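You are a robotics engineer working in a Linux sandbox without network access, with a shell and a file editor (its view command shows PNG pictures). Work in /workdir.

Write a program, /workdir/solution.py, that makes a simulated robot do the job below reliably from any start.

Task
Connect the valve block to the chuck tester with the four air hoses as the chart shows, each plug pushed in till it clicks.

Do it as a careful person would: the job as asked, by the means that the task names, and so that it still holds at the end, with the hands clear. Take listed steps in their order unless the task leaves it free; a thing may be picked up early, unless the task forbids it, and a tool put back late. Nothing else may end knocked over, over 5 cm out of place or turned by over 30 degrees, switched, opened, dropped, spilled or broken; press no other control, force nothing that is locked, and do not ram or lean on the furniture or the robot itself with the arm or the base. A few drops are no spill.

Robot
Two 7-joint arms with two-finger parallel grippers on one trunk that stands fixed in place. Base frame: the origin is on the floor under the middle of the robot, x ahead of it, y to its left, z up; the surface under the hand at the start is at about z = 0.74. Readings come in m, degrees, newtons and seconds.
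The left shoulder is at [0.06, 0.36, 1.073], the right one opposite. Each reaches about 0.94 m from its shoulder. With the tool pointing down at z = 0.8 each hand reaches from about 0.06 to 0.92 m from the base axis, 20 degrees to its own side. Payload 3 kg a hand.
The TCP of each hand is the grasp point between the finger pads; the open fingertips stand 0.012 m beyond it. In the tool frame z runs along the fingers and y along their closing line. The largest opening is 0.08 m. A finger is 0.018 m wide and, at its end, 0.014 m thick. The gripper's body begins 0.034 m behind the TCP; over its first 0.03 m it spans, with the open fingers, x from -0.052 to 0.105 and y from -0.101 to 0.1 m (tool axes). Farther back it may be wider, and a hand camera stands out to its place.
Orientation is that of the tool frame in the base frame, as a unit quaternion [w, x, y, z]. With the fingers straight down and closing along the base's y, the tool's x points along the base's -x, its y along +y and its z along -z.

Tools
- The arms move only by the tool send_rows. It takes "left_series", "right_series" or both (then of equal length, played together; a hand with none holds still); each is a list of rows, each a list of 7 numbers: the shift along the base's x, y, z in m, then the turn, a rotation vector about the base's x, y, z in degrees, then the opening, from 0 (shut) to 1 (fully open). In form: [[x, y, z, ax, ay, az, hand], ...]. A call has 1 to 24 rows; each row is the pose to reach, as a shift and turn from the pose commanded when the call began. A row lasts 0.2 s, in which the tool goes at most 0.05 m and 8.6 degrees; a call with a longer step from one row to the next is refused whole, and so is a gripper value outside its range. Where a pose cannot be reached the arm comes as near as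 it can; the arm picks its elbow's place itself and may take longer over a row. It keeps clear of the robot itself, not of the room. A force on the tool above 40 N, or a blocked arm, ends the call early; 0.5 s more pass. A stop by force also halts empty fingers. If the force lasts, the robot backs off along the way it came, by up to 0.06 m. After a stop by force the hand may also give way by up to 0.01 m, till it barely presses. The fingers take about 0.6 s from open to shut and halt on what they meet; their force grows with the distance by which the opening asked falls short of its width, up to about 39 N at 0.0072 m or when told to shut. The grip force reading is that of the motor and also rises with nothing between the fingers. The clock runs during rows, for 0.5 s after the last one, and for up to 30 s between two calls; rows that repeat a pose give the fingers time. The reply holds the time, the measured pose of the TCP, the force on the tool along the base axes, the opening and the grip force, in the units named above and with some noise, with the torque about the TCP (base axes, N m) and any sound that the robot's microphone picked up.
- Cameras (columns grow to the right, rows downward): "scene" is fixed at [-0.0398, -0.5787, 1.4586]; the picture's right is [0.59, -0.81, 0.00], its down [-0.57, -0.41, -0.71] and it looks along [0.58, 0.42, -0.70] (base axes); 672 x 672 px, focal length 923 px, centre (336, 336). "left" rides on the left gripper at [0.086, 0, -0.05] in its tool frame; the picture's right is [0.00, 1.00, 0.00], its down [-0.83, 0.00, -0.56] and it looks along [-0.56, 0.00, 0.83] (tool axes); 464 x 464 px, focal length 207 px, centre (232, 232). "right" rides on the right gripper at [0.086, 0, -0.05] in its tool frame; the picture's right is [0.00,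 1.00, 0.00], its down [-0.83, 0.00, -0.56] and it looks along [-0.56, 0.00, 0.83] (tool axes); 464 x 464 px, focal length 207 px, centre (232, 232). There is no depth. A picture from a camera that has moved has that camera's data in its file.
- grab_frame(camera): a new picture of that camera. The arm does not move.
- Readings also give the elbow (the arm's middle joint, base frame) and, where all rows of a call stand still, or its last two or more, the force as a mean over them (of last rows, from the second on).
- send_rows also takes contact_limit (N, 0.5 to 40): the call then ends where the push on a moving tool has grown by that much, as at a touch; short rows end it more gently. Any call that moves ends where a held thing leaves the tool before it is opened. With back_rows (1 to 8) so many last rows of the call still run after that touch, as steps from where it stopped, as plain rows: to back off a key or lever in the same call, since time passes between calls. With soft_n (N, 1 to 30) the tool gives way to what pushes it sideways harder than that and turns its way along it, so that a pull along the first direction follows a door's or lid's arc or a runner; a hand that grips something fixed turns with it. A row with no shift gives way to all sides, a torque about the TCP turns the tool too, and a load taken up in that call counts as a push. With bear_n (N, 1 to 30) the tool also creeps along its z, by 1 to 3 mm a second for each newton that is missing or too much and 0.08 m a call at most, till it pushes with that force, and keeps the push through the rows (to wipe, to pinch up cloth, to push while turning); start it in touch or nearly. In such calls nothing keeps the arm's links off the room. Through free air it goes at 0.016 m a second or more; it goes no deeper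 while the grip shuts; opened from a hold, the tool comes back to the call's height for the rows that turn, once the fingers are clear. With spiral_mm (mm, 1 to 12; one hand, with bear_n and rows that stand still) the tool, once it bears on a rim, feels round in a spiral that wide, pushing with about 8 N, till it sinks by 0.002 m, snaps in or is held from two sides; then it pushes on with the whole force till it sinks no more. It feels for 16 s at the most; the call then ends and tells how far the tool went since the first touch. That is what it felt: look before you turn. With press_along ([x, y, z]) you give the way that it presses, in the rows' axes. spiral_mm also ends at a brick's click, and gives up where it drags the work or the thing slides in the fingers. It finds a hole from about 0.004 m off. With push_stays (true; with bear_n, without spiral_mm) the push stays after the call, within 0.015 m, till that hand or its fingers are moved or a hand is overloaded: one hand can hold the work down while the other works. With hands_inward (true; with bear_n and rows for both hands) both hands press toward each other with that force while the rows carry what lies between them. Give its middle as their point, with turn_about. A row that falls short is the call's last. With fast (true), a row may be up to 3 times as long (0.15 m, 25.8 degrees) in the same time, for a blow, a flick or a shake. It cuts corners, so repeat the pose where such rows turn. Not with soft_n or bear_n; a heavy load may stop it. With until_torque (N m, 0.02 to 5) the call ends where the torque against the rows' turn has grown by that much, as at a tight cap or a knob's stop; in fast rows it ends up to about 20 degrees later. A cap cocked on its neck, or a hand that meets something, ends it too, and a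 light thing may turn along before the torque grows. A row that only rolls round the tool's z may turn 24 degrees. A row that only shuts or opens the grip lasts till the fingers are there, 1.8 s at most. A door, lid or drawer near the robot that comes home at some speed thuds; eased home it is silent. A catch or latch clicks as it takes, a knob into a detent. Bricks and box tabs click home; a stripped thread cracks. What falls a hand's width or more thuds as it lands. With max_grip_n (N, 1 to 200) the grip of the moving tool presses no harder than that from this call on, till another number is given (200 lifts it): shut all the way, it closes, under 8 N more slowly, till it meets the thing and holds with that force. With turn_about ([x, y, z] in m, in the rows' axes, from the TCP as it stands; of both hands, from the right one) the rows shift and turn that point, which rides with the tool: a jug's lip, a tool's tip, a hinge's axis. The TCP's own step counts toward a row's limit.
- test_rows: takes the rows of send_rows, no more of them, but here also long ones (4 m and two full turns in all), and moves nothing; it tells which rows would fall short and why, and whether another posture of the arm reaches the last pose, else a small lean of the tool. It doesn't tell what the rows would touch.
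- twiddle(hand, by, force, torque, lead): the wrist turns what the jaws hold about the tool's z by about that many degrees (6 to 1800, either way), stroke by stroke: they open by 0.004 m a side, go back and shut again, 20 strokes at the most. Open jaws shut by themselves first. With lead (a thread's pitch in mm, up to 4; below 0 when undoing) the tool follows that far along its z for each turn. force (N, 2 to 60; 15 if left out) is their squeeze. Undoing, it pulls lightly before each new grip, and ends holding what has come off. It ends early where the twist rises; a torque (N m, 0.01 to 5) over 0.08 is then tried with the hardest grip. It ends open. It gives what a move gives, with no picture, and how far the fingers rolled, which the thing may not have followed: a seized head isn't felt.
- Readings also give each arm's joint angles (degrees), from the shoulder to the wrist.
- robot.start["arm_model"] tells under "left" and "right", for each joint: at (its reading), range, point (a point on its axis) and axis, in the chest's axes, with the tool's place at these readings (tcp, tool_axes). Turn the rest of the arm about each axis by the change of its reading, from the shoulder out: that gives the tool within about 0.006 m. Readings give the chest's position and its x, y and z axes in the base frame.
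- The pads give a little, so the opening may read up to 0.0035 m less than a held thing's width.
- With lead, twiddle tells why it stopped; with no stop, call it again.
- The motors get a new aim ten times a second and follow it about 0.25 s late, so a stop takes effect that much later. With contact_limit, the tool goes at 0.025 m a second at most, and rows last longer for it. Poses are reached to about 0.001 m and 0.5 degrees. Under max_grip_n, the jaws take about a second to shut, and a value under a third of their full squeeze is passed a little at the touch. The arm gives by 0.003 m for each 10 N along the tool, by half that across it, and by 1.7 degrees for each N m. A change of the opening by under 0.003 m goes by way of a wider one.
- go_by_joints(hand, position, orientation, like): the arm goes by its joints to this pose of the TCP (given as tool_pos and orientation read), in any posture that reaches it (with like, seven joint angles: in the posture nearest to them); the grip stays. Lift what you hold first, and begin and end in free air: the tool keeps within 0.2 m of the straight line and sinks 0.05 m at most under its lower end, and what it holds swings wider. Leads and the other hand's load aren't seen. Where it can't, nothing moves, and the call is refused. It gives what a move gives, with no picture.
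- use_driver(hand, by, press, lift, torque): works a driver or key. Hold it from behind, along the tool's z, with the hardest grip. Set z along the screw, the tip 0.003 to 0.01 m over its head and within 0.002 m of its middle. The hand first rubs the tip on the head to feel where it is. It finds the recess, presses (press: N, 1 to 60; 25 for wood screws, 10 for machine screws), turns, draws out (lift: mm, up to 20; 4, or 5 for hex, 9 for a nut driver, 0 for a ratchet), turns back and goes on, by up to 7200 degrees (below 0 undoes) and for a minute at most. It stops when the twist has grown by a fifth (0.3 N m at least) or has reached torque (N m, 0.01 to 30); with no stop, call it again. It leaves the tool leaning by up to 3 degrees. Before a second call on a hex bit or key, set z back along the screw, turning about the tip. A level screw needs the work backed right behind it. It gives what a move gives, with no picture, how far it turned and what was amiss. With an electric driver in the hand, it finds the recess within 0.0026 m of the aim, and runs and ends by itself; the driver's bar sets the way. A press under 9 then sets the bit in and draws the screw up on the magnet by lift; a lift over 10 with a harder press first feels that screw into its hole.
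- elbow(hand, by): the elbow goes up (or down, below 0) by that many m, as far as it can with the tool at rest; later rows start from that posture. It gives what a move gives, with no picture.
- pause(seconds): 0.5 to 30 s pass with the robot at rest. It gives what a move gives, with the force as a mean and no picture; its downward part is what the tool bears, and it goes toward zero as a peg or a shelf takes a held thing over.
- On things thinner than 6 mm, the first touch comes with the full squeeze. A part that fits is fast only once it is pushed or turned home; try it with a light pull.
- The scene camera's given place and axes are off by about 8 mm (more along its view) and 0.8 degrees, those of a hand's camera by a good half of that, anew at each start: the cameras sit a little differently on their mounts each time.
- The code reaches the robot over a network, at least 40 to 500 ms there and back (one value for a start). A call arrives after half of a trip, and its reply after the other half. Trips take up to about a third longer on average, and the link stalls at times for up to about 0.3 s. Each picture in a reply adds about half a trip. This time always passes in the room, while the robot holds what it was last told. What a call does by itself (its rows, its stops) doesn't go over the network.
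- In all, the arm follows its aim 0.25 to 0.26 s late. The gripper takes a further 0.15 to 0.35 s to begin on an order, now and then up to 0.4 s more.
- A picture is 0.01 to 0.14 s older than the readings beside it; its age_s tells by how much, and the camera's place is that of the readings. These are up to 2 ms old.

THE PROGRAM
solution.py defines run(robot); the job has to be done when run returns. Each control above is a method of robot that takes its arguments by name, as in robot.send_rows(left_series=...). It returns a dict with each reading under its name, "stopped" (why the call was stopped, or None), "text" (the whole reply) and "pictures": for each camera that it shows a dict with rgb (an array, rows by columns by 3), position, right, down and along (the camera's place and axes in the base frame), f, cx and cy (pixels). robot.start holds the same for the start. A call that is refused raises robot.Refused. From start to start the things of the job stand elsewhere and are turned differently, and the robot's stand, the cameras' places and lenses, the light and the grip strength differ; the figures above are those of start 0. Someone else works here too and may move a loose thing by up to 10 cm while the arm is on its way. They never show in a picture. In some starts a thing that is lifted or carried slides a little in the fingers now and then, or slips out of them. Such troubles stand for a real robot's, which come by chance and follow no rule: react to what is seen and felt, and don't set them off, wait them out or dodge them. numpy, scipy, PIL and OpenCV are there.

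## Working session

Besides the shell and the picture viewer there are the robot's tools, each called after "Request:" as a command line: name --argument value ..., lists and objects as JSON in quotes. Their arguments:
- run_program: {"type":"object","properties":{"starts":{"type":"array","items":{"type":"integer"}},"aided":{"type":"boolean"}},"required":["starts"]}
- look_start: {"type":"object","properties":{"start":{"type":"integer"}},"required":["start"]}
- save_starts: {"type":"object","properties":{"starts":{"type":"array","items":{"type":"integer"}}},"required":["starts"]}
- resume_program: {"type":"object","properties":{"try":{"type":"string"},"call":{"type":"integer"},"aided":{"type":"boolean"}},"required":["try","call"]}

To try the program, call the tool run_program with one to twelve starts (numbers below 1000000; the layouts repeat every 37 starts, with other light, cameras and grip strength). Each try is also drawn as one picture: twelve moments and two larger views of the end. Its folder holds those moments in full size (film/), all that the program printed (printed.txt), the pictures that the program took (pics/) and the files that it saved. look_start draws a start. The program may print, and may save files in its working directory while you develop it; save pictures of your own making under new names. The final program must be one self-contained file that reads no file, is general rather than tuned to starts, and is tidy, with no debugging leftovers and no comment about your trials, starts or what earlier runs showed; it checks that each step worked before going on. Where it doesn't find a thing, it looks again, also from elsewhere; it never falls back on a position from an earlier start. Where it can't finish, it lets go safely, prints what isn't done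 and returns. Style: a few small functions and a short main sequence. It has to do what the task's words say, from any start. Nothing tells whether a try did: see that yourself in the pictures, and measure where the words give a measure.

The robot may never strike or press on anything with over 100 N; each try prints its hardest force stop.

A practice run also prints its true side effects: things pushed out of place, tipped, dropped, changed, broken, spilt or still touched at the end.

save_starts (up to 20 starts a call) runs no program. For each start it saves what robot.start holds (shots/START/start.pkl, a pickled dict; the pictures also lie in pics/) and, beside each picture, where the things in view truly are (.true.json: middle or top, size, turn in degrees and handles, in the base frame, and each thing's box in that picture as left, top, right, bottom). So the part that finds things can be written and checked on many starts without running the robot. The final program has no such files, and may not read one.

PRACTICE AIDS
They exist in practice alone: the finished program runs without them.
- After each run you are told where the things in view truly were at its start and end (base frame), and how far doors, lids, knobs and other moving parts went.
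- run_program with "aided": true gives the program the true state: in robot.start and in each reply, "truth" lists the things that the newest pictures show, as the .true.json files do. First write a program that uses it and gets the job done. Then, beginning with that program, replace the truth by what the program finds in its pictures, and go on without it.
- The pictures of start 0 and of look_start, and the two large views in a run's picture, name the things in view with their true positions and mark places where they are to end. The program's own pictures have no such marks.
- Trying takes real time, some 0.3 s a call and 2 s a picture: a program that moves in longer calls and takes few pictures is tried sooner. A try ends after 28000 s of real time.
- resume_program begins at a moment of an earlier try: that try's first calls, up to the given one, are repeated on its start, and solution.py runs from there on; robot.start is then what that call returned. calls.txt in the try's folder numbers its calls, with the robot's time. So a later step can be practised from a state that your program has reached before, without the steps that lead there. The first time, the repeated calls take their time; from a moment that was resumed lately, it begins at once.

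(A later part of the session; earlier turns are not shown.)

Request:
run_program --starts '[91202,91205,91208,91211,91214,91217,91220,91223,91226,91229,91232,91235]' --aided false

```text
start 91202: the program ran to its end; ended at 779 s after 318 calls; force stops 0; side effects: none; picture: runs/043_start91202/film.png
truly, at the start (base frame, m): red air hose middle [0.481, -0.16, 0.744]; red hose plug middle [0.495, 0.085, 0.748], turned -170.0 degrees; red hose plug middle [0.466, -0.405, 0.748], turned 155.0 degrees; blue air hose middle [0.297, -0.07, 0.744]; blue hose plug middle [0.279, 0.174, 0.748], turned -163.0 degrees; blue hose plug middle [0.315, -0.315, 0.748], turned -166.0 degrees; yellow air hose middle [0.548, -0.109, 0.744]; yellow hose plug middle [0.561, 0.136, 0.748], turned -171.0 degrees; yellow hose plug middle [0.511, -0.351, 0.748], turned 159.0 degrees; green air hose middle [0.432, -0.001, 0.744]; green hose plug middle [0.47, 0.242, 0.748], turned -177.0 degrees; green hose plug middle [0.395, -0.243, 0.748], turned -176.0 degrees; hose chart middle [0.754, -0.073, 0.873], turned -97.0 degrees; brass height sleeve middle [0.49, -0.56, 0.794], turned -90.0 degrees
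truly, at the end (base frame, m): red air hose middle [0.453, -0.045, 0.769]; red hose plug middle [0.56, 0.11, 0.785], turned -90.0 degrees; red hose plug middle [0.561, -0.19, 0.785], turned 145.0 degrees; blue air hose middle [0.453, -0.082, 0.775]; blue hose plug middle [0.56, 0.07, 0.785], turned -104.0 degrees; blue hose plug middle [0.561, -0.23, 0.785], turned -3.0 degrees; yellow air hose middle [0.435, -0.045, 0.761]; yellow hose plug middle [0.56, 0.03, 0.785], turned -88.0 degrees; yellow hose plug middle [0.56, -0.11, 0.785], turned 97.0 degrees; green air hose middle [0.434, -0.085, 0.767]; green hose plug middle [0.56, -0.01, 0.785], turned 77.0 degrees; green hose plug middle [0.561, -0.15, 0.785], turned 101.0 degrees; brass height sleeve middle [0.49, -0.56, 0.794], turned -90.0 degrees; round anvil middle [0.37, -0.56, 0.757], turned -90.0 degrees; anvil holder middle [0.37, -0.56, 0.747], turned -90.0 degrees; hose chart middle [0.754, -0.073, 0.873], turned -97.0 degrees
Trying again with the yellow hose: no part of the yellow hose lies free.
All eight plugs have clicked in and are seen home.

start 91205: the program ran to its end; ended at 581 s after 288 calls; force stops 0; side effects: none; picture: runs/043_start91205/film.png
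truly, at the start (base frame, m): red air hose middle [0.536, -0.126, 0.744]; red hose plug middle [0.54, 0.12, 0.748], turned -168.0 degrees; red hose plug middle [0.532, -0.371, 0.748], turned -164.0 degrees; blue air hose middle [0.313, -0.094, 0.744]; blue hose plug middle [0.298, 0.151, 0.748], turned -164.0 degrees; blue hose plug middle [0.326, -0.339, 0.748], turned -167.0 degrees; yellow air hose middle [0.478, -0.021, 0.744]; yellow hose plug middle [0.508, 0.222, 0.748], turned -168.0 degrees; yellow hose plug middle [0.447, -0.265, 0.748], turned -169.0 degrees; green air hose middle [0.421, -0.14, 0.744]; green hose plug middle [0.401, 0.105, 0.748], turned -163.0 degrees; green hose plug middle [0.441, -0.384, 0.748], turned -162.0 degrees; hose chart middle [0.792, -0.141, 0.873], turned -96.0 degrees; brass height sleeve middle [0.49, -0.56, 0.794], turned -90.0 degrees; round anvil middle [0.37, -0.56, 0.757], turned -90.0 degrees; anvil holder middle [0.37, -0.56, 0.747], turned -90.0 degrees
truly, at the end (base frame, m): red air hose middle [0.455, -0.042, 0.762]; red hose plug middle [0.56, 0.11, 0.785], turned -90.0 degrees; red hose plug middle [0.56, -0.19, 0.785], turned -91.0 degrees; blue air hose middle [0.454, -0.082, 0.769]; blue hose plug middle [0.56, 0.07, 0.785], turned -135.0 degrees; blue hose plug middle [0.56, -0.23, 0.785], turned 96.0 degrees; yellow air hose middle [0.434, -0.043, 0.763]; yellow hose plug middle [0.56, 0.03, 0.785], turned -90.0 degrees; yellow hose plug middle [0.56, -0.11, 0.785], turned -90.0 degrees; green air hose middle [0.434, -0.086, 0.768]; green hose plug middle [0.56, -0.01, 0.785], turned -73.0 degrees; green hose plug middle [0.56, -0.15, 0.785], turned 56.0 degrees; brass height sleeve middle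 [0.49, -0.56, 0.794], turned -90.0 degrees; round anvil middle [0.37, -0.56, 0.757], turned -90.0 degrees; anvil holder middle [0.37, -0.56, 0.747], turned -90.0 degrees; hose chart middle [0.792, -0.141, 0.873], turned -96.0 degrees
Trying again with the green hose: the plug slipped out of the fingers.
All eight plugs have clicked in and are seen home.

start 91208: the program ran to its end; ended at 718 s after 319 calls; force stops 0; side effects: none; picture: runs/043_start91208/film.png
truly, at the start (base frame, m): red air hose middle [0.426, -0.009, 0.744]; red hose plug middle [0.415, 0.236, 0.748], turned -167.0 degrees; red hose plug middle [0.436, -0.255, 0.748], turned -168.0 degrees; blue air hose middle [0.352, -0.136, 0.744]; blue hose plug middle [0.336, 0.109, 0.748], turned 170.0 degrees; blue hose plug middle [0.372, -0.381, 0.748], turned 176.0 degrees; yellow air hose middle [0.553, -0.12, 0.744]; yellow hose plug middle [0.52, 0.123, 0.748], turned -153.0 degrees; yellow hose plug middle [0.586, -0.363, 0.748], turned -154.0 degrees; green air hose middle [0.382, -0.049, 0.744]; green hose plug middle [0.372, 0.196, 0.748], turned -173.0 degrees; green hose plug middle [0.426, -0.287, 0.748], turned -162.0 degrees; brass height sleeve middle [0.49, -0.56, 0.794], turned -90.0 degrees; round anvil middle [0.37, -0.56, 0.757], turned -90.0 degrees; anvil holder middle [0.37, -0.56, 0.747], turned -90.0 degrees; hose chart middle [0.803, -0.06, 0.873], turned -91.0 degrees
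truly, at the end (base frame, m): red air hose middle [0.455, -0.043, 0.765]; red hose plug middle [0.56, 0.11, 0.785], turned -90.0 degrees; red hose plug middle [0.561, -0.19, 0.785], turned -133.0 degrees; blue air hose middle [0.454, -0.082, 0.769]; blue hose plug middle [0.56, 0.07, 0.785], turned -62.0 degrees; blue hose plug middle [0.561, -0.23, 0.785], turned -113.0 degrees; yellow air hose middle [0.435, -0.042, 0.761]; yellow hose plug middle [0.56, 0.03, 0.785], turned -87.0 degrees; yellow hose plug middle [0.56, -0.11, 0.785], turned -101.0 degrees; green air hose middle [0.434, -0.084, 0.769]; green hose plug middle [0.56, -0.01, 0.785], turned -85.0 degrees; green hose plug middle [0.561, -0.15, 0.785], turned -148.0 degrees; brass height sleeve middle [0.49, -0.56, 0.794], turned -90.0 degrees; round anvil middle [0.37, -0.56, 0.757], turned -90.0 degrees; anvil holder middle [0.37, -0.56, 0.747], turned -90.0 degrees
Trying again with the yellow hose: the fingers did not get the plug.
Trying again with the red hose: the plug did not click in.
All eight plugs have clicked in and are seen home.

start 91211: the program ran to its end; ended at 554 s after 289 calls; force stops 0; side effects: none; picture: runs/043_start91211/film.png
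truly, at the start (base frame, m): red air hose middle [0.542, -0.059, 0.744]; red hose plug middle [0.595, 0.18, 0.748], turned 159.0 degrees; red hose plug middle [0.526, -0.303, 0.748], turned 174.0 degrees; blue air hose middle [0.325, -0.195, 0.744]; blue hose plug middle [0.276, 0.046, 0.748], turned -167.0 degrees; blue hose plug middle [0.373, -0.436, 0.748], turned -180.0 degrees; yellow air hose middle [0.499, -0.179, 0.744]; yellow hose plug middle [0.517, 0.066, 0.748], turned -165.0 degrees; yellow hose plug middle [0.481, -0.424, 0.748], turned -165.0 degrees; green air hose middle [0.335, -0.085, 0.744]; green hose plug middle [0.308, 0.159, 0.748], turned -174.0 degrees; green hose plug middle [0.377, -0.326, 0.748], turned -161.0 degrees; hose chart middle [0.806, -0.125, 0.873], turned -89.0 degrees; brass height sleeve middle [0.49, -0.61, 0.794], turned -90.0 degrees; round anvil middle [0.37, -0.61, 0.757], turned -90.0 degrees
truly, at the end (base frame, m): red air hose middle [0.455, -0.092, 0.764]; red hose plug middle [0.56, 0.06, 0.785], turned 89.0 degrees; red hose plug middle [0.561, -0.24, 0.785], turned -57.0 degrees; blue air hose middle [0.453, -0.131, 0.774]; blue hose plug middle [0.56, 0.02, 0.785], turned 67.0 degrees; blue hose plug middle [0.561, -0.28, 0.785], turned -86.0 degrees; yellow air hose middle [0.434, -0.095, 0.763]; yellow hose plug middle [0.56, -0.02, 0.785], turned 62.0 degrees; yellow hose plug middle [0.56, -0.16, 0.785], turned 38.0 degrees; green air hose middle [0.434, -0.135, 0.766]; green hose plug middle [0.56, -0.06, 0.785], turned 82.0 degrees; green hose plug middle [0.56, -0.2, 0.785], turned -42.0 degrees; brass height sleeve middle [0.49, -0.61, 0.794], turned -90.0 degrees; round anvil middle [0.37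, -0.61, 0.757], turned -90.0 degrees; anvil holder middle [0.37, -0.61, 0.747], turned -90.0 degrees
All eight plugs have clicked in and are seen home.

start 91214: the program ran to its end; ended at 594 s after 306 calls; force stops 0; side effects: none; picture: runs/043_start91214/film.png
truly, at the start (base frame, m): red air hose middle [0.471, -0.074, 0.744]; red hose plug middle [0.417, 0.165, 0.748], turned -166.0 degrees; red hose plug middle [0.524, -0.314, 0.748], turned -174.0 degrees; blue air hose middle [0.3, 0.052, 0.744]; blue hose plug middle [0.314, -0.193, 0.748], turned -167.0 degrees; yellow air hose middle [0.477, 0.008, 0.744]; yellow hose plug middle [0.435, 0.25, 0.748], turned -165.0 degrees; yellow hose plug middle [0.525, -0.232, 0.748], turned -167.0 degrees; green air hose middle [0.373, 0.044, 0.744]; green hose plug middle [0.37, 0.289, 0.748], turned -167.0 degrees; green hose plug middle [0.376, -0.202, 0.748], turned -167.0 degrees; hose chart middle [0.802, -0.076, 0.873], turned -96.0 degrees
truly, at the end (base frame, m): red air hose middle [0.456, 0.008, 0.762]; red hose plug middle [0.56, 0.16, 0.785], turned -65.0 degrees; red hose plug middle [0.56, -0.14, 0.785], turned 133.0 degrees; blue air hose middle [0.454, -0.029, 0.773]; blue hose plug middle [0.56, 0.12, 0.785], turned 89.0 degrees; blue hose plug middle [0.56, -0.18, 0.785], turned 89.0 degrees; yellow air hose middle [0.437, 0.016, 0.762]; yellow hose plug middle [0.56, 0.08, 0.785], turned 88.0 degrees; yellow hose plug middle [0.56, -0.06, 0.785], turned 91.0 degrees; green air hose middle [0.435, -0.038, 0.765]; green hose plug middle [0.56, 0.04, 0.785], turned -91.0 degrees; green hose plug middle [0.56, -0.1, 0.785], turned 108.0 degrees; brass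 height sleeve middle [0.49, -0.51, 0.794], turned -90.0 degrees; round anvil middle [0.37, -0.51, 0.757], turned -90.0 degrees; anvil holder middle [0.37, -0.51, 0.747], turned -90.0 degrees; hose chart middle [0.802, -0.076, 0.873], turned -96.0 degrees
Trying again with the green hose: the plug slipped out of the fingers.
Trying again with the green hose: the plug slid off the rim of its port.
All eight plugs have clicked in and are seen home.

start 91217: the program ran to its end; ended at 568 s after 264 calls; force stops 0; side effects: none; picture: runs/043_start91217/film.png
truly, at the start (base frame, m): red air hose middle [0.574, -0.08, 0.745]; red hose plug middle [0.572, 0.162, 0.748], turned -173.0 degrees; red hose plug middle [0.535, -0.321, 0.748], turned 15.0 degrees; blue air hose middle [0.355, -0.019, 0.744]; blue hose plug middle [0.388, 0.225, 0.748], turned -175.0 degrees; blue hose plug middle [0.321, -0.262, 0.748], turned -178.0 degrees; yellow air hose middle [0.592, 0.0, 0.745]; yellow hose plug middle [0.6, 0.243, 0.748], turned 161.0 degrees; yellow hose plug middle [0.571, -0.244, 0.748], turned -180.0 degrees; green air hose middle [0.497, 0.016, 0.744]; green hose plug middle [0.492, 0.261, 0.748], turned -167.0 degrees; green hose plug middle [0.501, -0.23, 0.748], turned -166.0 degrees; brass height sleeve middle [0.54, -0.51, 0.794], turned -90.0 degrees; round anvil middle [0.42, -0.51, 0.757], turned -90.0 degrees
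truly, at the end (base frame, m): red air hose middle [0.506, 0.007, 0.762]; red hose plug middle [0.61, 0.16, 0.785], turned -88.0 degrees; red hose plug middle [0.61, -0.14, 0.785], turned 99.0 degrees; blue air hose middle [0.503, -0.031, 0.773]; blue hose plug middle [0.61, 0.12, 0.785], turned -72.0 degrees; blue hose plug middle [0.61, -0.18, 0.785], turned -7.0 degrees; yellow air hose middle [0.485, 0.004, 0.763]; yellow hose plug middle [0.61, 0.08, 0.785], turned -76.0 degrees; yellow hose plug middle [0.61, -0.06, 0.785], turned -116.0 degrees; green air hose middle [0.485, -0.038, 0.765]; green hose plug middle [0.61, 0.04, 0.785], turned 70.0 degrees; green hose plug middle [0.61, -0.1, 0.785], turned 89.0 degrees; brass height sleeve middle [0.54, -0.51, 0.794], turned -90.0 degrees; round anvil middle [0.42, -0.51, 0.757], turned -90.0 degrees; anvil holder middle [0.42, -0.51, 0.747], turned -90.0 degrees; hose chart middle [0.865, -0.105, 0.873], turned -89.0 degrees
All eight plugs have clicked in and are seen home.

start 91220: the program ran to its end; ended at 624 s after 307 calls; force stops 0; side effects: none; picture: runs/043_start91220/film.png
truly, at the start (base frame, m): red air hose middle [0.486, -0.116, 0.744]; red hose plug middle [0.544, 0.121, 0.748], turned -164.0 degrees; red hose plug middle [0.426, -0.353, 0.748], turned -163.0 degrees; blue air hose middle [0.336, -0.014, 0.744]; blue hose plug middle [0.34, 0.232, 0.748], turned -168.0 degrees; blue hose plug middle [0.332, -0.259, 0.748], turned -171.0 degrees; yellow air hose middle [0.489, -0.128, 0.745]; yellow hose plug middle [0.444, 0.114, 0.748], turned 169.0 degrees; yellow hose plug middle [0.527, -0.37, 0.748], turned 98.0 degrees; green air hose middle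 [0.404, -0.008, 0.744]; green hose plug middle [0.404, 0.238, 0.748], turned -168.0 degrees; green hose plug middle [0.404, -0.253, 0.748], turned -167.0 degrees; hose chart middle [0.744, -0.068, 0.873], turned -95.0 degrees; brass height sleeve middle [0.49, -0.56, 0.794], turned -90.0 degrees
truly, at the end (base frame, m): red air hose middle [0.455, -0.042, 0.763]; red hose plug middle [0.56, 0.11, 0.785], turned -90.0 degrees; red hose plug middle [0.561, -0.19, 0.785], turned 121.0 degrees; blue air hose middle [0.453, -0.081, 0.774]; blue hose plug middle [0.56, 0.07, 0.785], turned 98.0 degrees; blue hose plug middle [0.561, -0.23, 0.785], turned -47.0 degrees; yellow air hose middle [0.435, -0.047, 0.763]; yellow hose plug middle [0.56, 0.03, 0.785], turned -91.0 degrees; yellow hose plug middle [0.56, -0.11, 0.785], turned -137.0 degrees; green air hose middle [0.435, -0.088, 0.766]; green hose plug middle [0.56, -0.01, 0.785], turned -156.0 degrees; green hose plug middle [0.561, -0.15, 0.785], turned -95.0 degrees; brass height sleeve middle [0.49, -0.56, 0.794], turned -90.0 degrees; round anvil middle [0.37, -0.56, 0.757], turned -90.0 degrees; anvil holder middle [0.37, -0.56, 0.747], turned -90.0 degrees; hose chart middle [0.744, -0.068, 0.873], turned -95.0 degrees
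Trying again with the yellow hose: the plug did not click in.
All eight plugs have clicked in and are seen home.

start 91223: the program ran to its end; ended at 503 s after 259 calls; force stops 0; side effects: none; picture: runs/043_start91223/film.png
truly, at the start (base frame, m): red air hose middle [0.501, -0.14, 0.745]; red hose plug middle [0.469, 0.102, 0.748], turned 179.0 degrees; red hose plug middle [0.582, -0.369, 0.748], turned -62.0 degrees; blue air hose middle [0.357, -0.156, 0.744]; blue hose plug middle [0.342, 0.089, 0.748], turned -164.0 degrees; blue hose plug middle [0.371, -0.401, 0.748], turned -167.0 degrees; yellow air hose middle [0.54, -0.08, 0.744]; yellow hose plug middle [0.557, 0.163, 0.748], turned -174.0 degrees; yellow hose plug middle [0.51, -0.323, 0.748], turned 160.0 degrees; green air hose middle [0.417, -0.166, 0.744]; green hose plug middle [0.42, 0.08, 0.748], turned -168.0 degrees; green hose plug middle [0.414, -0.411, 0.748], turned -168.0 degrees; hose chart middle [0.863, -0.144, 0.873], turned -93.0 degrees; brass height sleeve middle [0.54, -0.61, 0.794], turned -90.0 degrees
truly, at the end (base frame, m): red air hose middle [0.504, -0.091, 0.767]; red hose plug middle [0.61, 0.06, 0.785], turned -75.0 degrees; red hose plug middle [0.61, -0.24, 0.785], turned -121.0 degrees; blue air hose middle [0.503, -0.132, 0.773]; blue hose plug middle [0.61, 0.02, 0.785], turned -84.0 degrees; blue hose plug middle [0.61, -0.28, 0.785], turned -101.0 degrees; yellow air hose middle [0.485, -0.092, 0.763]; yellow hose plug middle [0.61, -0.02, 0.785], turned 80.0 degrees; yellow hose plug middle [0.61, -0.16, 0.785], turned -89.0 degrees; green air hose middle [0.484, -0.132, 0.766]; green hose plug middle [0.61, -0.06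, 0.785], turned 64.0 degrees; green hose plug middle [0.61, -0.2, 0.785], turned -123.0 degrees; brass height sleeve middle [0.54, -0.61, 0.794], turned -90.0 degrees; round anvil middle [0.42, -0.61, 0.757], turned -90.0 degrees; anvil holder middle [0.42, -0.61, 0.747], turned -90.0 degrees
All eight plugs have clicked in and are seen home.

start 91226: the program ran to its end; ended at 653 s after 300 calls; force stops 0; side effects: none; picture: runs/043_start91226/film.png
truly, at the start (base frame, m): red air hose middle [0.459, -0.105, 0.744]; red hose plug middle [0.435, 0.139, 0.748], turned -177.0 degrees; red hose plug middle [0.499, -0.348, 0.748], turned -166.0 degrees; blue air hose middle [0.304, 0.027, 0.744]; blue hose plug middle [0.332, 0.271, 0.748], turned -174.0 degrees; blue hose plug middle [0.275, -0.216, 0.748], turned -177.0 degrees; yellow air hose middle [0.532, 0.002, 0.744]; yellow hose plug middle [0.567, 0.244, 0.748], turned 172.0 degrees; yellow hose plug middle [0.533, -0.242, 0.748], turned -170.0 degrees; green air hose middle [0.456, -0.116, 0.749]; green hose plug middle [0.511, 0.123, 0.748], turned 167.0 degrees; green hose plug middle [0.438, -0.359, 0.748], turned 1.0 degrees; hose chart middle [0.757, -0.131, 0.873], turned -108.0 degrees
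truly, at the end (base frame, m): red air hose middle [0.453, 0.01, 0.771]; red hose plug middle [0.56, 0.16, 0.785], turned 12.0 degrees; red hose plug middle [0.56, -0.14, 0.785], turned -91.0 degrees; blue air hose middle [0.454, -0.033, 0.771]; blue hose plug middle [0.56, 0.12, 0.785], turned 85.0 degrees; blue hose plug middle [0.56, -0.18, 0.785], turned -118.0 degrees; yellow air hose middle [0.438, -0.008, 0.761]; yellow hose plug middle [0.56, 0.08, 0.785], turned 17.0 degrees; yellow hose plug middle [0.56, -0.06, 0.785], turned 99.0 degrees; green air hose middle [0.434, -0.038, 0.768]; green hose plug middle [0.56, 0.04, 0.785], turned 59.0 degrees; green hose plug middle [0.56, -0.1, 0.785], turned 22.0 degrees; brass height sleeve middle [0.49, -0.51, 0.794], turned -90.0 degrees; round anvil middle [0.37, -0.51, 0.757], turned -90.0 degrees; anvil holder middle [0.37, -0.51, 0.747], turned -90.0 degrees; hose chart middle [0.757, -0.131, 0.873], turned -108.0 degrees
All eight plugs have clicked in and are seen home.

start 91229: the program ran to its end; ended at 512 s after 269 calls; force stops 0; side effects: none; picture: runs/043_start91229/film.png
truly, at the start (base frame, m): red air hose middle [0.544, -0.138, 0.744]; red hose plug middle [0.541, 0.108, 0.748], turned -166.0 degrees; red hose plug middle [0.546, -0.383, 0.748], turned -163.0 degrees; blue air hose middle [0.321, -0.161, 0.744]; blue hose plug middle [0.33, -0.406, 0.748], turned -168.0 degrees; yellow air hose middle [0.441, -0.137, 0.744]; yellow hose plug middle [0.445, 0.108, 0.748], turned -162.0 degrees; yellow hose plug middle [0.436, -0.383, 0.748], turned -163.0 degrees; green air hose middle [0.368, -0.17, 0.744]; green hose plug middle [0.361, 0.076, 0.748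], turned -166.0 degrees; green hose plug middle [0.374, -0.415, 0.748], turned -166.0 degrees; brass height sleeve middle [0.49, -0.61, 0.794], turned -90.0 degrees; round anvil middle [0.37, -0.61, 0.757], turned -90.0 degrees; anvil holder middle [0.37, -0.61, 0.747], turned -90.0 degrees
truly, at the end (base frame, m): red air hose middle [0.455, -0.095, 0.764]; red hose plug middle [0.56, 0.06, 0.785], turned -76.0 degrees; red hose plug middle [0.561, -0.24, 0.785], turned -164.0 degrees; blue air hose middle [0.455, -0.126, 0.766]; blue hose plug middle [0.56, 0.02, 0.785], turned 57.0 degrees; blue hose plug middle [0.561, -0.28, 0.785], turned -97.0 degrees; yellow air hose middle [0.434, -0.095, 0.765]; yellow hose plug middle [0.56, -0.02, 0.785], turned -55.0 degrees; yellow hose plug middle [0.561, -0.16, 0.785], turned 110.0 degrees; green air hose middle [0.434, -0.136, 0.765]; green hose plug middle [0.56, -0.06, 0.785], turned -14.0 degrees; green hose plug middle [0.561, -0.2, 0.785], turned 88.0 degrees; brass height sleeve middle [0.49, -0.61, 0.794], turned -90.0 degrees; round anvil middle [0.37, -0.61, 0.757], turned -90.0 degrees; anvil holder middle [0.37, -0.61, 0.747], turned -90.0 degrees; hose chart middle [0.785, -0.148, 0.873], turned -97.0 degrees
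All eight plugs have clicked in and are seen home.

start 91232: the program ran to its end; ended at 590 s after 281 calls; force stops 0; side effects: none; picture: runs/043_start91232/film.png
truly, at the start (base frame, m): red air hose middle [0.579, -0.063, 0.748]; red hose plug middle [0.535, 0.176, 0.748], turned -159.0 degrees; red hose plug middle [0.569, -0.307, 0.748], turned -11.0 degrees; blue air hose middle [0.426, -0.084, 0.744]; blue hose plug middle [0.429, 0.161, 0.748], turned -168.0 degrees; blue hose plug middle [0.423, -0.33, 0.748], turned -171.0 degrees; yellow air hose middle [0.619, 0.004, 0.744]; yellow hose plug middle [0.583, 0.247, 0.748], turned -152.0 degrees; yellow hose plug middle [0.654, -0.239, 0.748], turned -153.0 degrees; green air hose middle [0.533, -0.013, 0.744]; green hose plug middle [0.471, 0.225, 0.748], turned -172.0 degrees; green hose plug middle [0.623, -0.239, 0.748], turned -179.0 degrees; brass height sleeve middle [0.59, -0.51, 0.794], turned -90.0 degrees; round anvil middle [0.47, -0.51, 0.757], turned -90.0 degrees; hose chart middle [0.909, -0.064, 0.873], turned -92.0 degrees; anvil holder middle [0.47, -0.51, 0.747], turned -90.0 degrees
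truly, at the end (base frame, m): red air hose middle [0.554, 0.006, 0.767]; red hose plug middle [0.66, 0.16, 0.785], turned -88.0 degrees; red hose plug middle [0.66, -0.14, 0.785], turned 100.0 degrees; blue air hose middle [0.554, -0.032, 0.768]; blue hose plug middle [0.66, 0.12, 0.785], turned 76.0 degrees; blue hose plug middle [0.661, -0.18, 0.785], turned -89.0 degrees; yellow air hose middle [0.535, 0.002, 0.763]; yellow hose plug middle [0.66, 0.08, 0.785], turned 82.0 degrees; yellow hose plug middle [0.66, -0.06, 0.785], turned 130.0 degrees; green air hose middle [0.535, -0.038, 0.765]; green hose plug middle [0.66, 0.04, 0.785], turned -107.0 degrees; green hose plug middle [0.66, -0.1, 0.785], turned -172.0 degrees; brass height sleeve middle [0.59, -0.51, 0.794], turned -90.0 degrees; round anvil middle [0.47, -0.51, 0.757], turned -90.0 degrees; anvil holder middle [0.47, -0.51, 0.747], turned -90.0 degrees
All eight plugs have clicked in and are seen home.

start 91235: the program ran to its end; ended at 894 s after 391 calls; force stops 0; side effects: none; picture: runs/043_start91235/film.png
truly, at the start (base frame, m): red air hose middle [0.553, -0.131, 0.744]; red hose plug middle [0.538, 0.114, 0.748], turned -163.0 degrees; red hose plug middle [0.567, -0.377, 0.748], turned -160.0 degrees; blue air hose middle [0.337, -0.143, 0.744]; blue hose plug middle [0.327, 0.102, 0.748], turned -165.0 degrees; blue hose plug middle [0.346, -0.389, 0.748], turned -168.0 degrees; yellow air hose middle [0.487, -0.038, 0.744]; yellow hose plug middle [0.505, 0.207, 0.748], turned -165.0 degrees; yellow hose plug middle [0.47, -0.283, 0.748], turned -166.0 degrees; green air hose middle [0.376, -0.005, 0.744]; green hose plug middle [0.389, 0.24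, 0.748], turned -171.0 degrees; green hose plug middle [0.362, -0.25, 0.748], turned -171.0 degrees; brass height sleeve middle [0.49, -0.56, 0.794], turned -90.0 degrees; hose chart middle [0.795, -0.078, 0.873], turned -85.0 degrees; round anvil middle [0.37, -0.56, 0.757], turned -90.0 degrees; anvil holder middle [0.37, -0.56, 0.747], turned -90.0 degrees
truly, at the end (base frame, m): red air hose middle [0.455, -0.042, 0.763]; red hose plug middle [0.56, 0.11, 0.785], turned -4.0 degrees; red hose plug middle [0.56, -0.189, 0.785], turned 78.0 degrees; blue air hose middle [0.453, -0.082, 0.77]; blue hose plug middle [0.56, 0.07, 0.785], turned -118.0 degrees; blue hose plug middle [0.56, -0.23, 0.785], turned -78.0 degrees; yellow air hose middle [0.435, -0.045, 0.762]; yellow hose plug middle [0.56, 0.03, 0.785], turned 85.0 degrees; yellow hose plug middle [0.561, -0.11, 0.785], turned 106.0 degrees; green air hose middle [0.434, -0.084, 0.77]; green hose plug middle [0.56, -0.01, 0.785], turned 94.0 degrees; green hose plug middle [0.561, -0.15, 0.785], turned 89.0 degrees; brass height sleeve middle [0.49, -0.56, 0.794], turned -90.0 degrees; round anvil middle [0.37, -0.56, 0.757], turned -90.0 degrees; anvil holder middle [0.37, -0.56, 0.747], turned -90.0 degrees
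Trying again with the red hose: the plug did not click in.
Trying again with the red hose: the plug did not click in.
Trying again with the blue hose: the plug slipped out of the fingers.
All eight plugs have clicked in and are seen home.
```

```bash
cd /workdir && cmp solution.py runs/043_start91235/solution.py && cmp solution.py keep/final_043.py && echo "same file as tested" && cat runs/043_*/printed.txt | sed -E 's/with the [a-z]+ hose//' | sort | uniq -c && echo "tries with a retry: $(grep -l Trying runs/043_*/printed.txt | wc -l)" && python - <<'E'
import glob,cv2,numpy as np
ims=[]
for d in sorted(glob.glob('runs/043_*')):
    f=sorted(glob.glob(d+'/pics/*_left.png'),key=lambda p:int(p.split('/')[-1].split('_')[0]))[-1]
    g=sorted(glob.glob(d+'/pics/*_right.png'),key=lambda p:int(p.split('/')[-1].split('_')[0]))[-1]
    a=cv2.rotate(cv2.imread(f),cv2.ROTATE_180)[130:360,232:464]; b=cv2.rotate(cv2.imread(g),cv2.ROTATE_180)[130:360,0:232]
    im=np.ascontiguousarray(np.hstack([a,b])); cv2.putText(im,d[-5:],(3,222),0,.5,(255,255,255)); ims.append(im)
cv2.imwrite('v/a.png',np.vstack([np.hstack(ims[i:i+3]) for i in range(0,12,3)]))
E
```

```text
same file as tested
     12 All eight plugs have clicked in and are seen home.
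      1 Trying again : no part of the yellow hose lies free.
      1 Trying again : the fingers did not get the plug.
      4 Trying again : the plug did not click in.
      1 Trying again : the plug slid off the rim of its port.
      3 Trying again : the plug slipped out of the fingers.
tries with a retry: 6
```

View /workdir/runs/043_start91235/film.png

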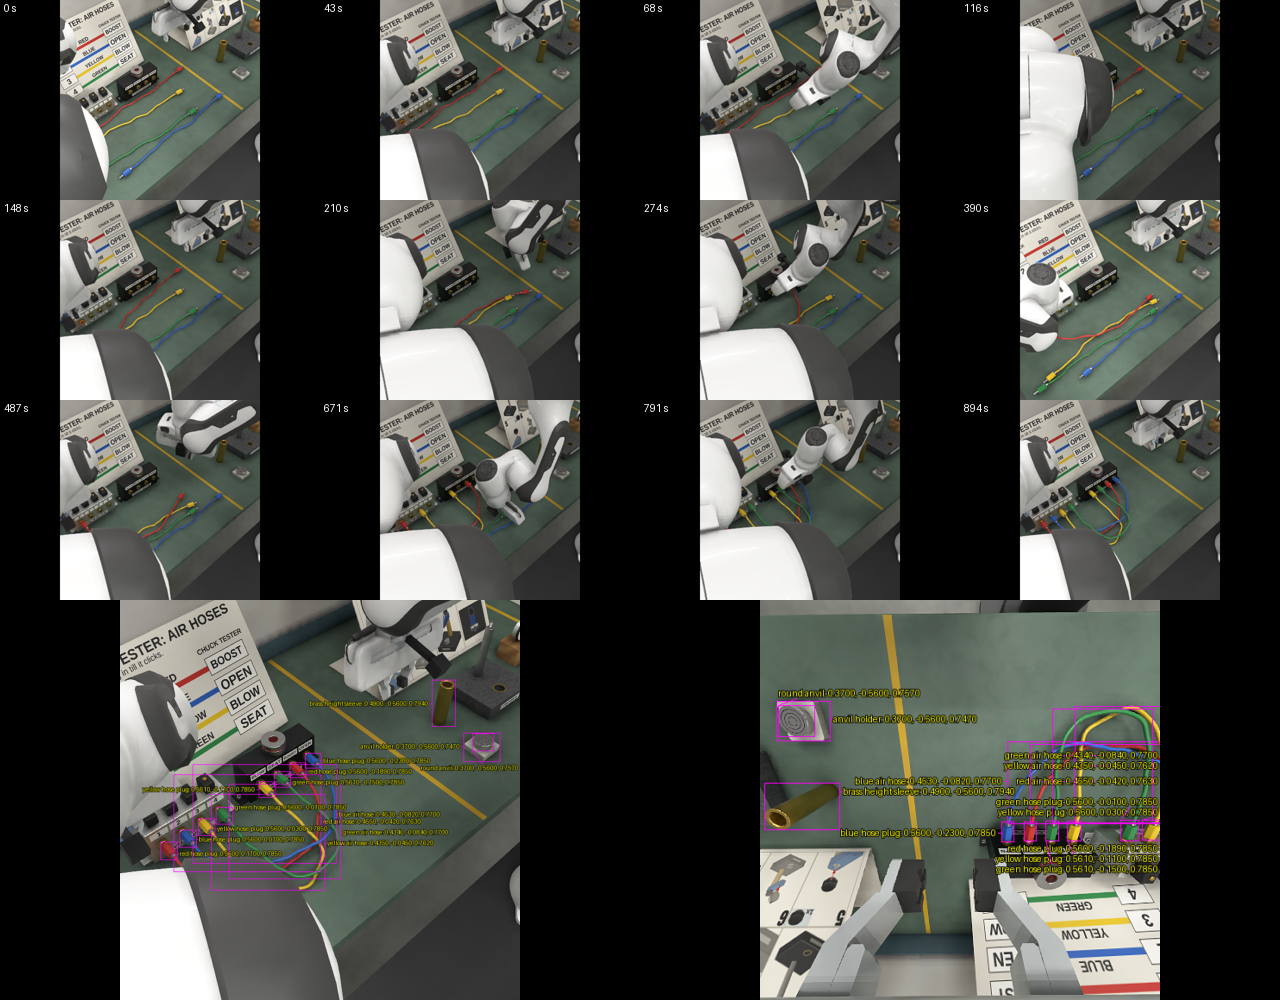

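View /workdir/v/a.png

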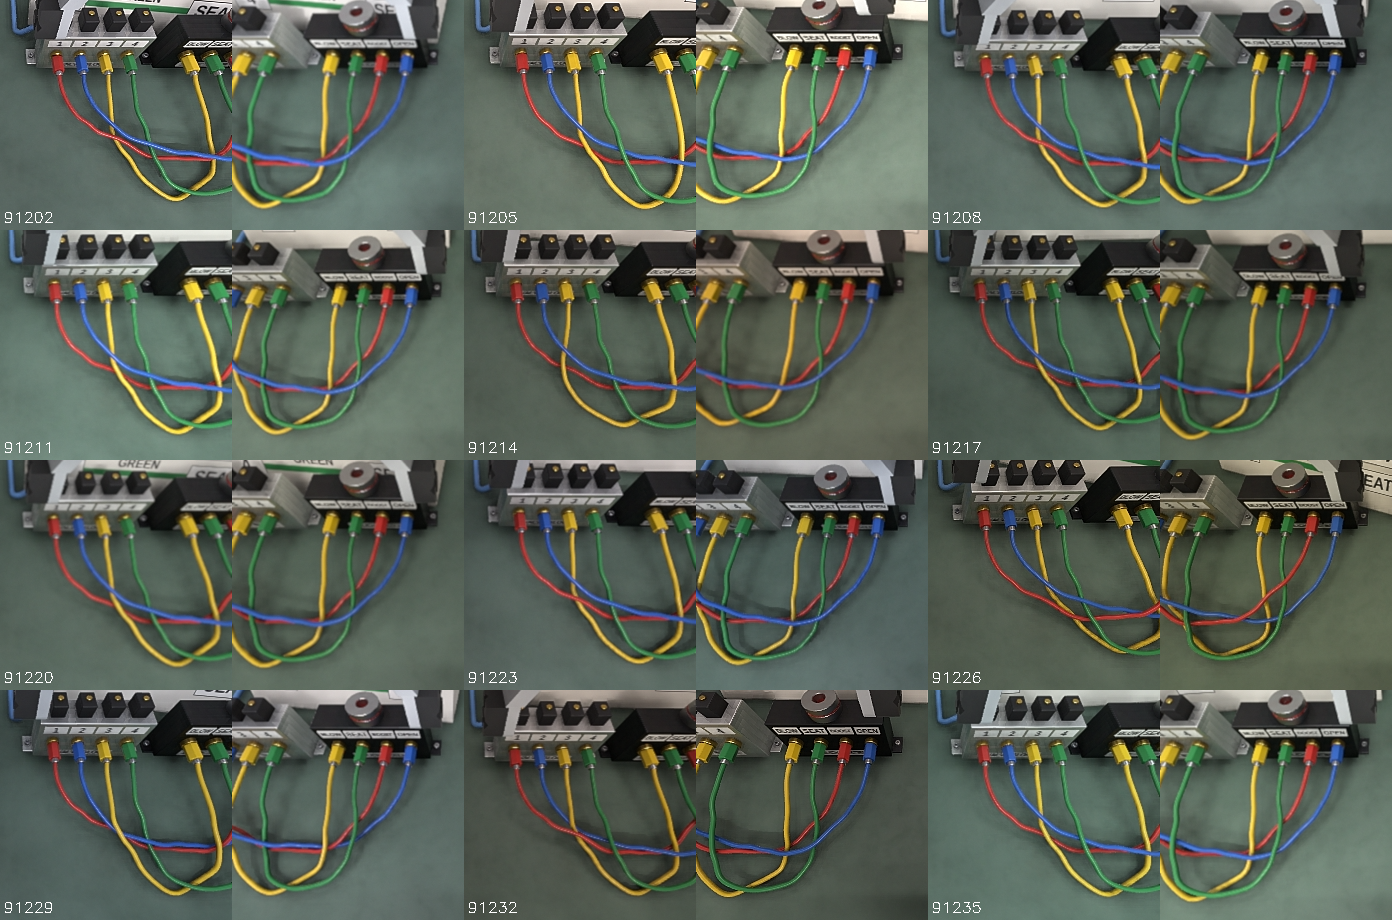

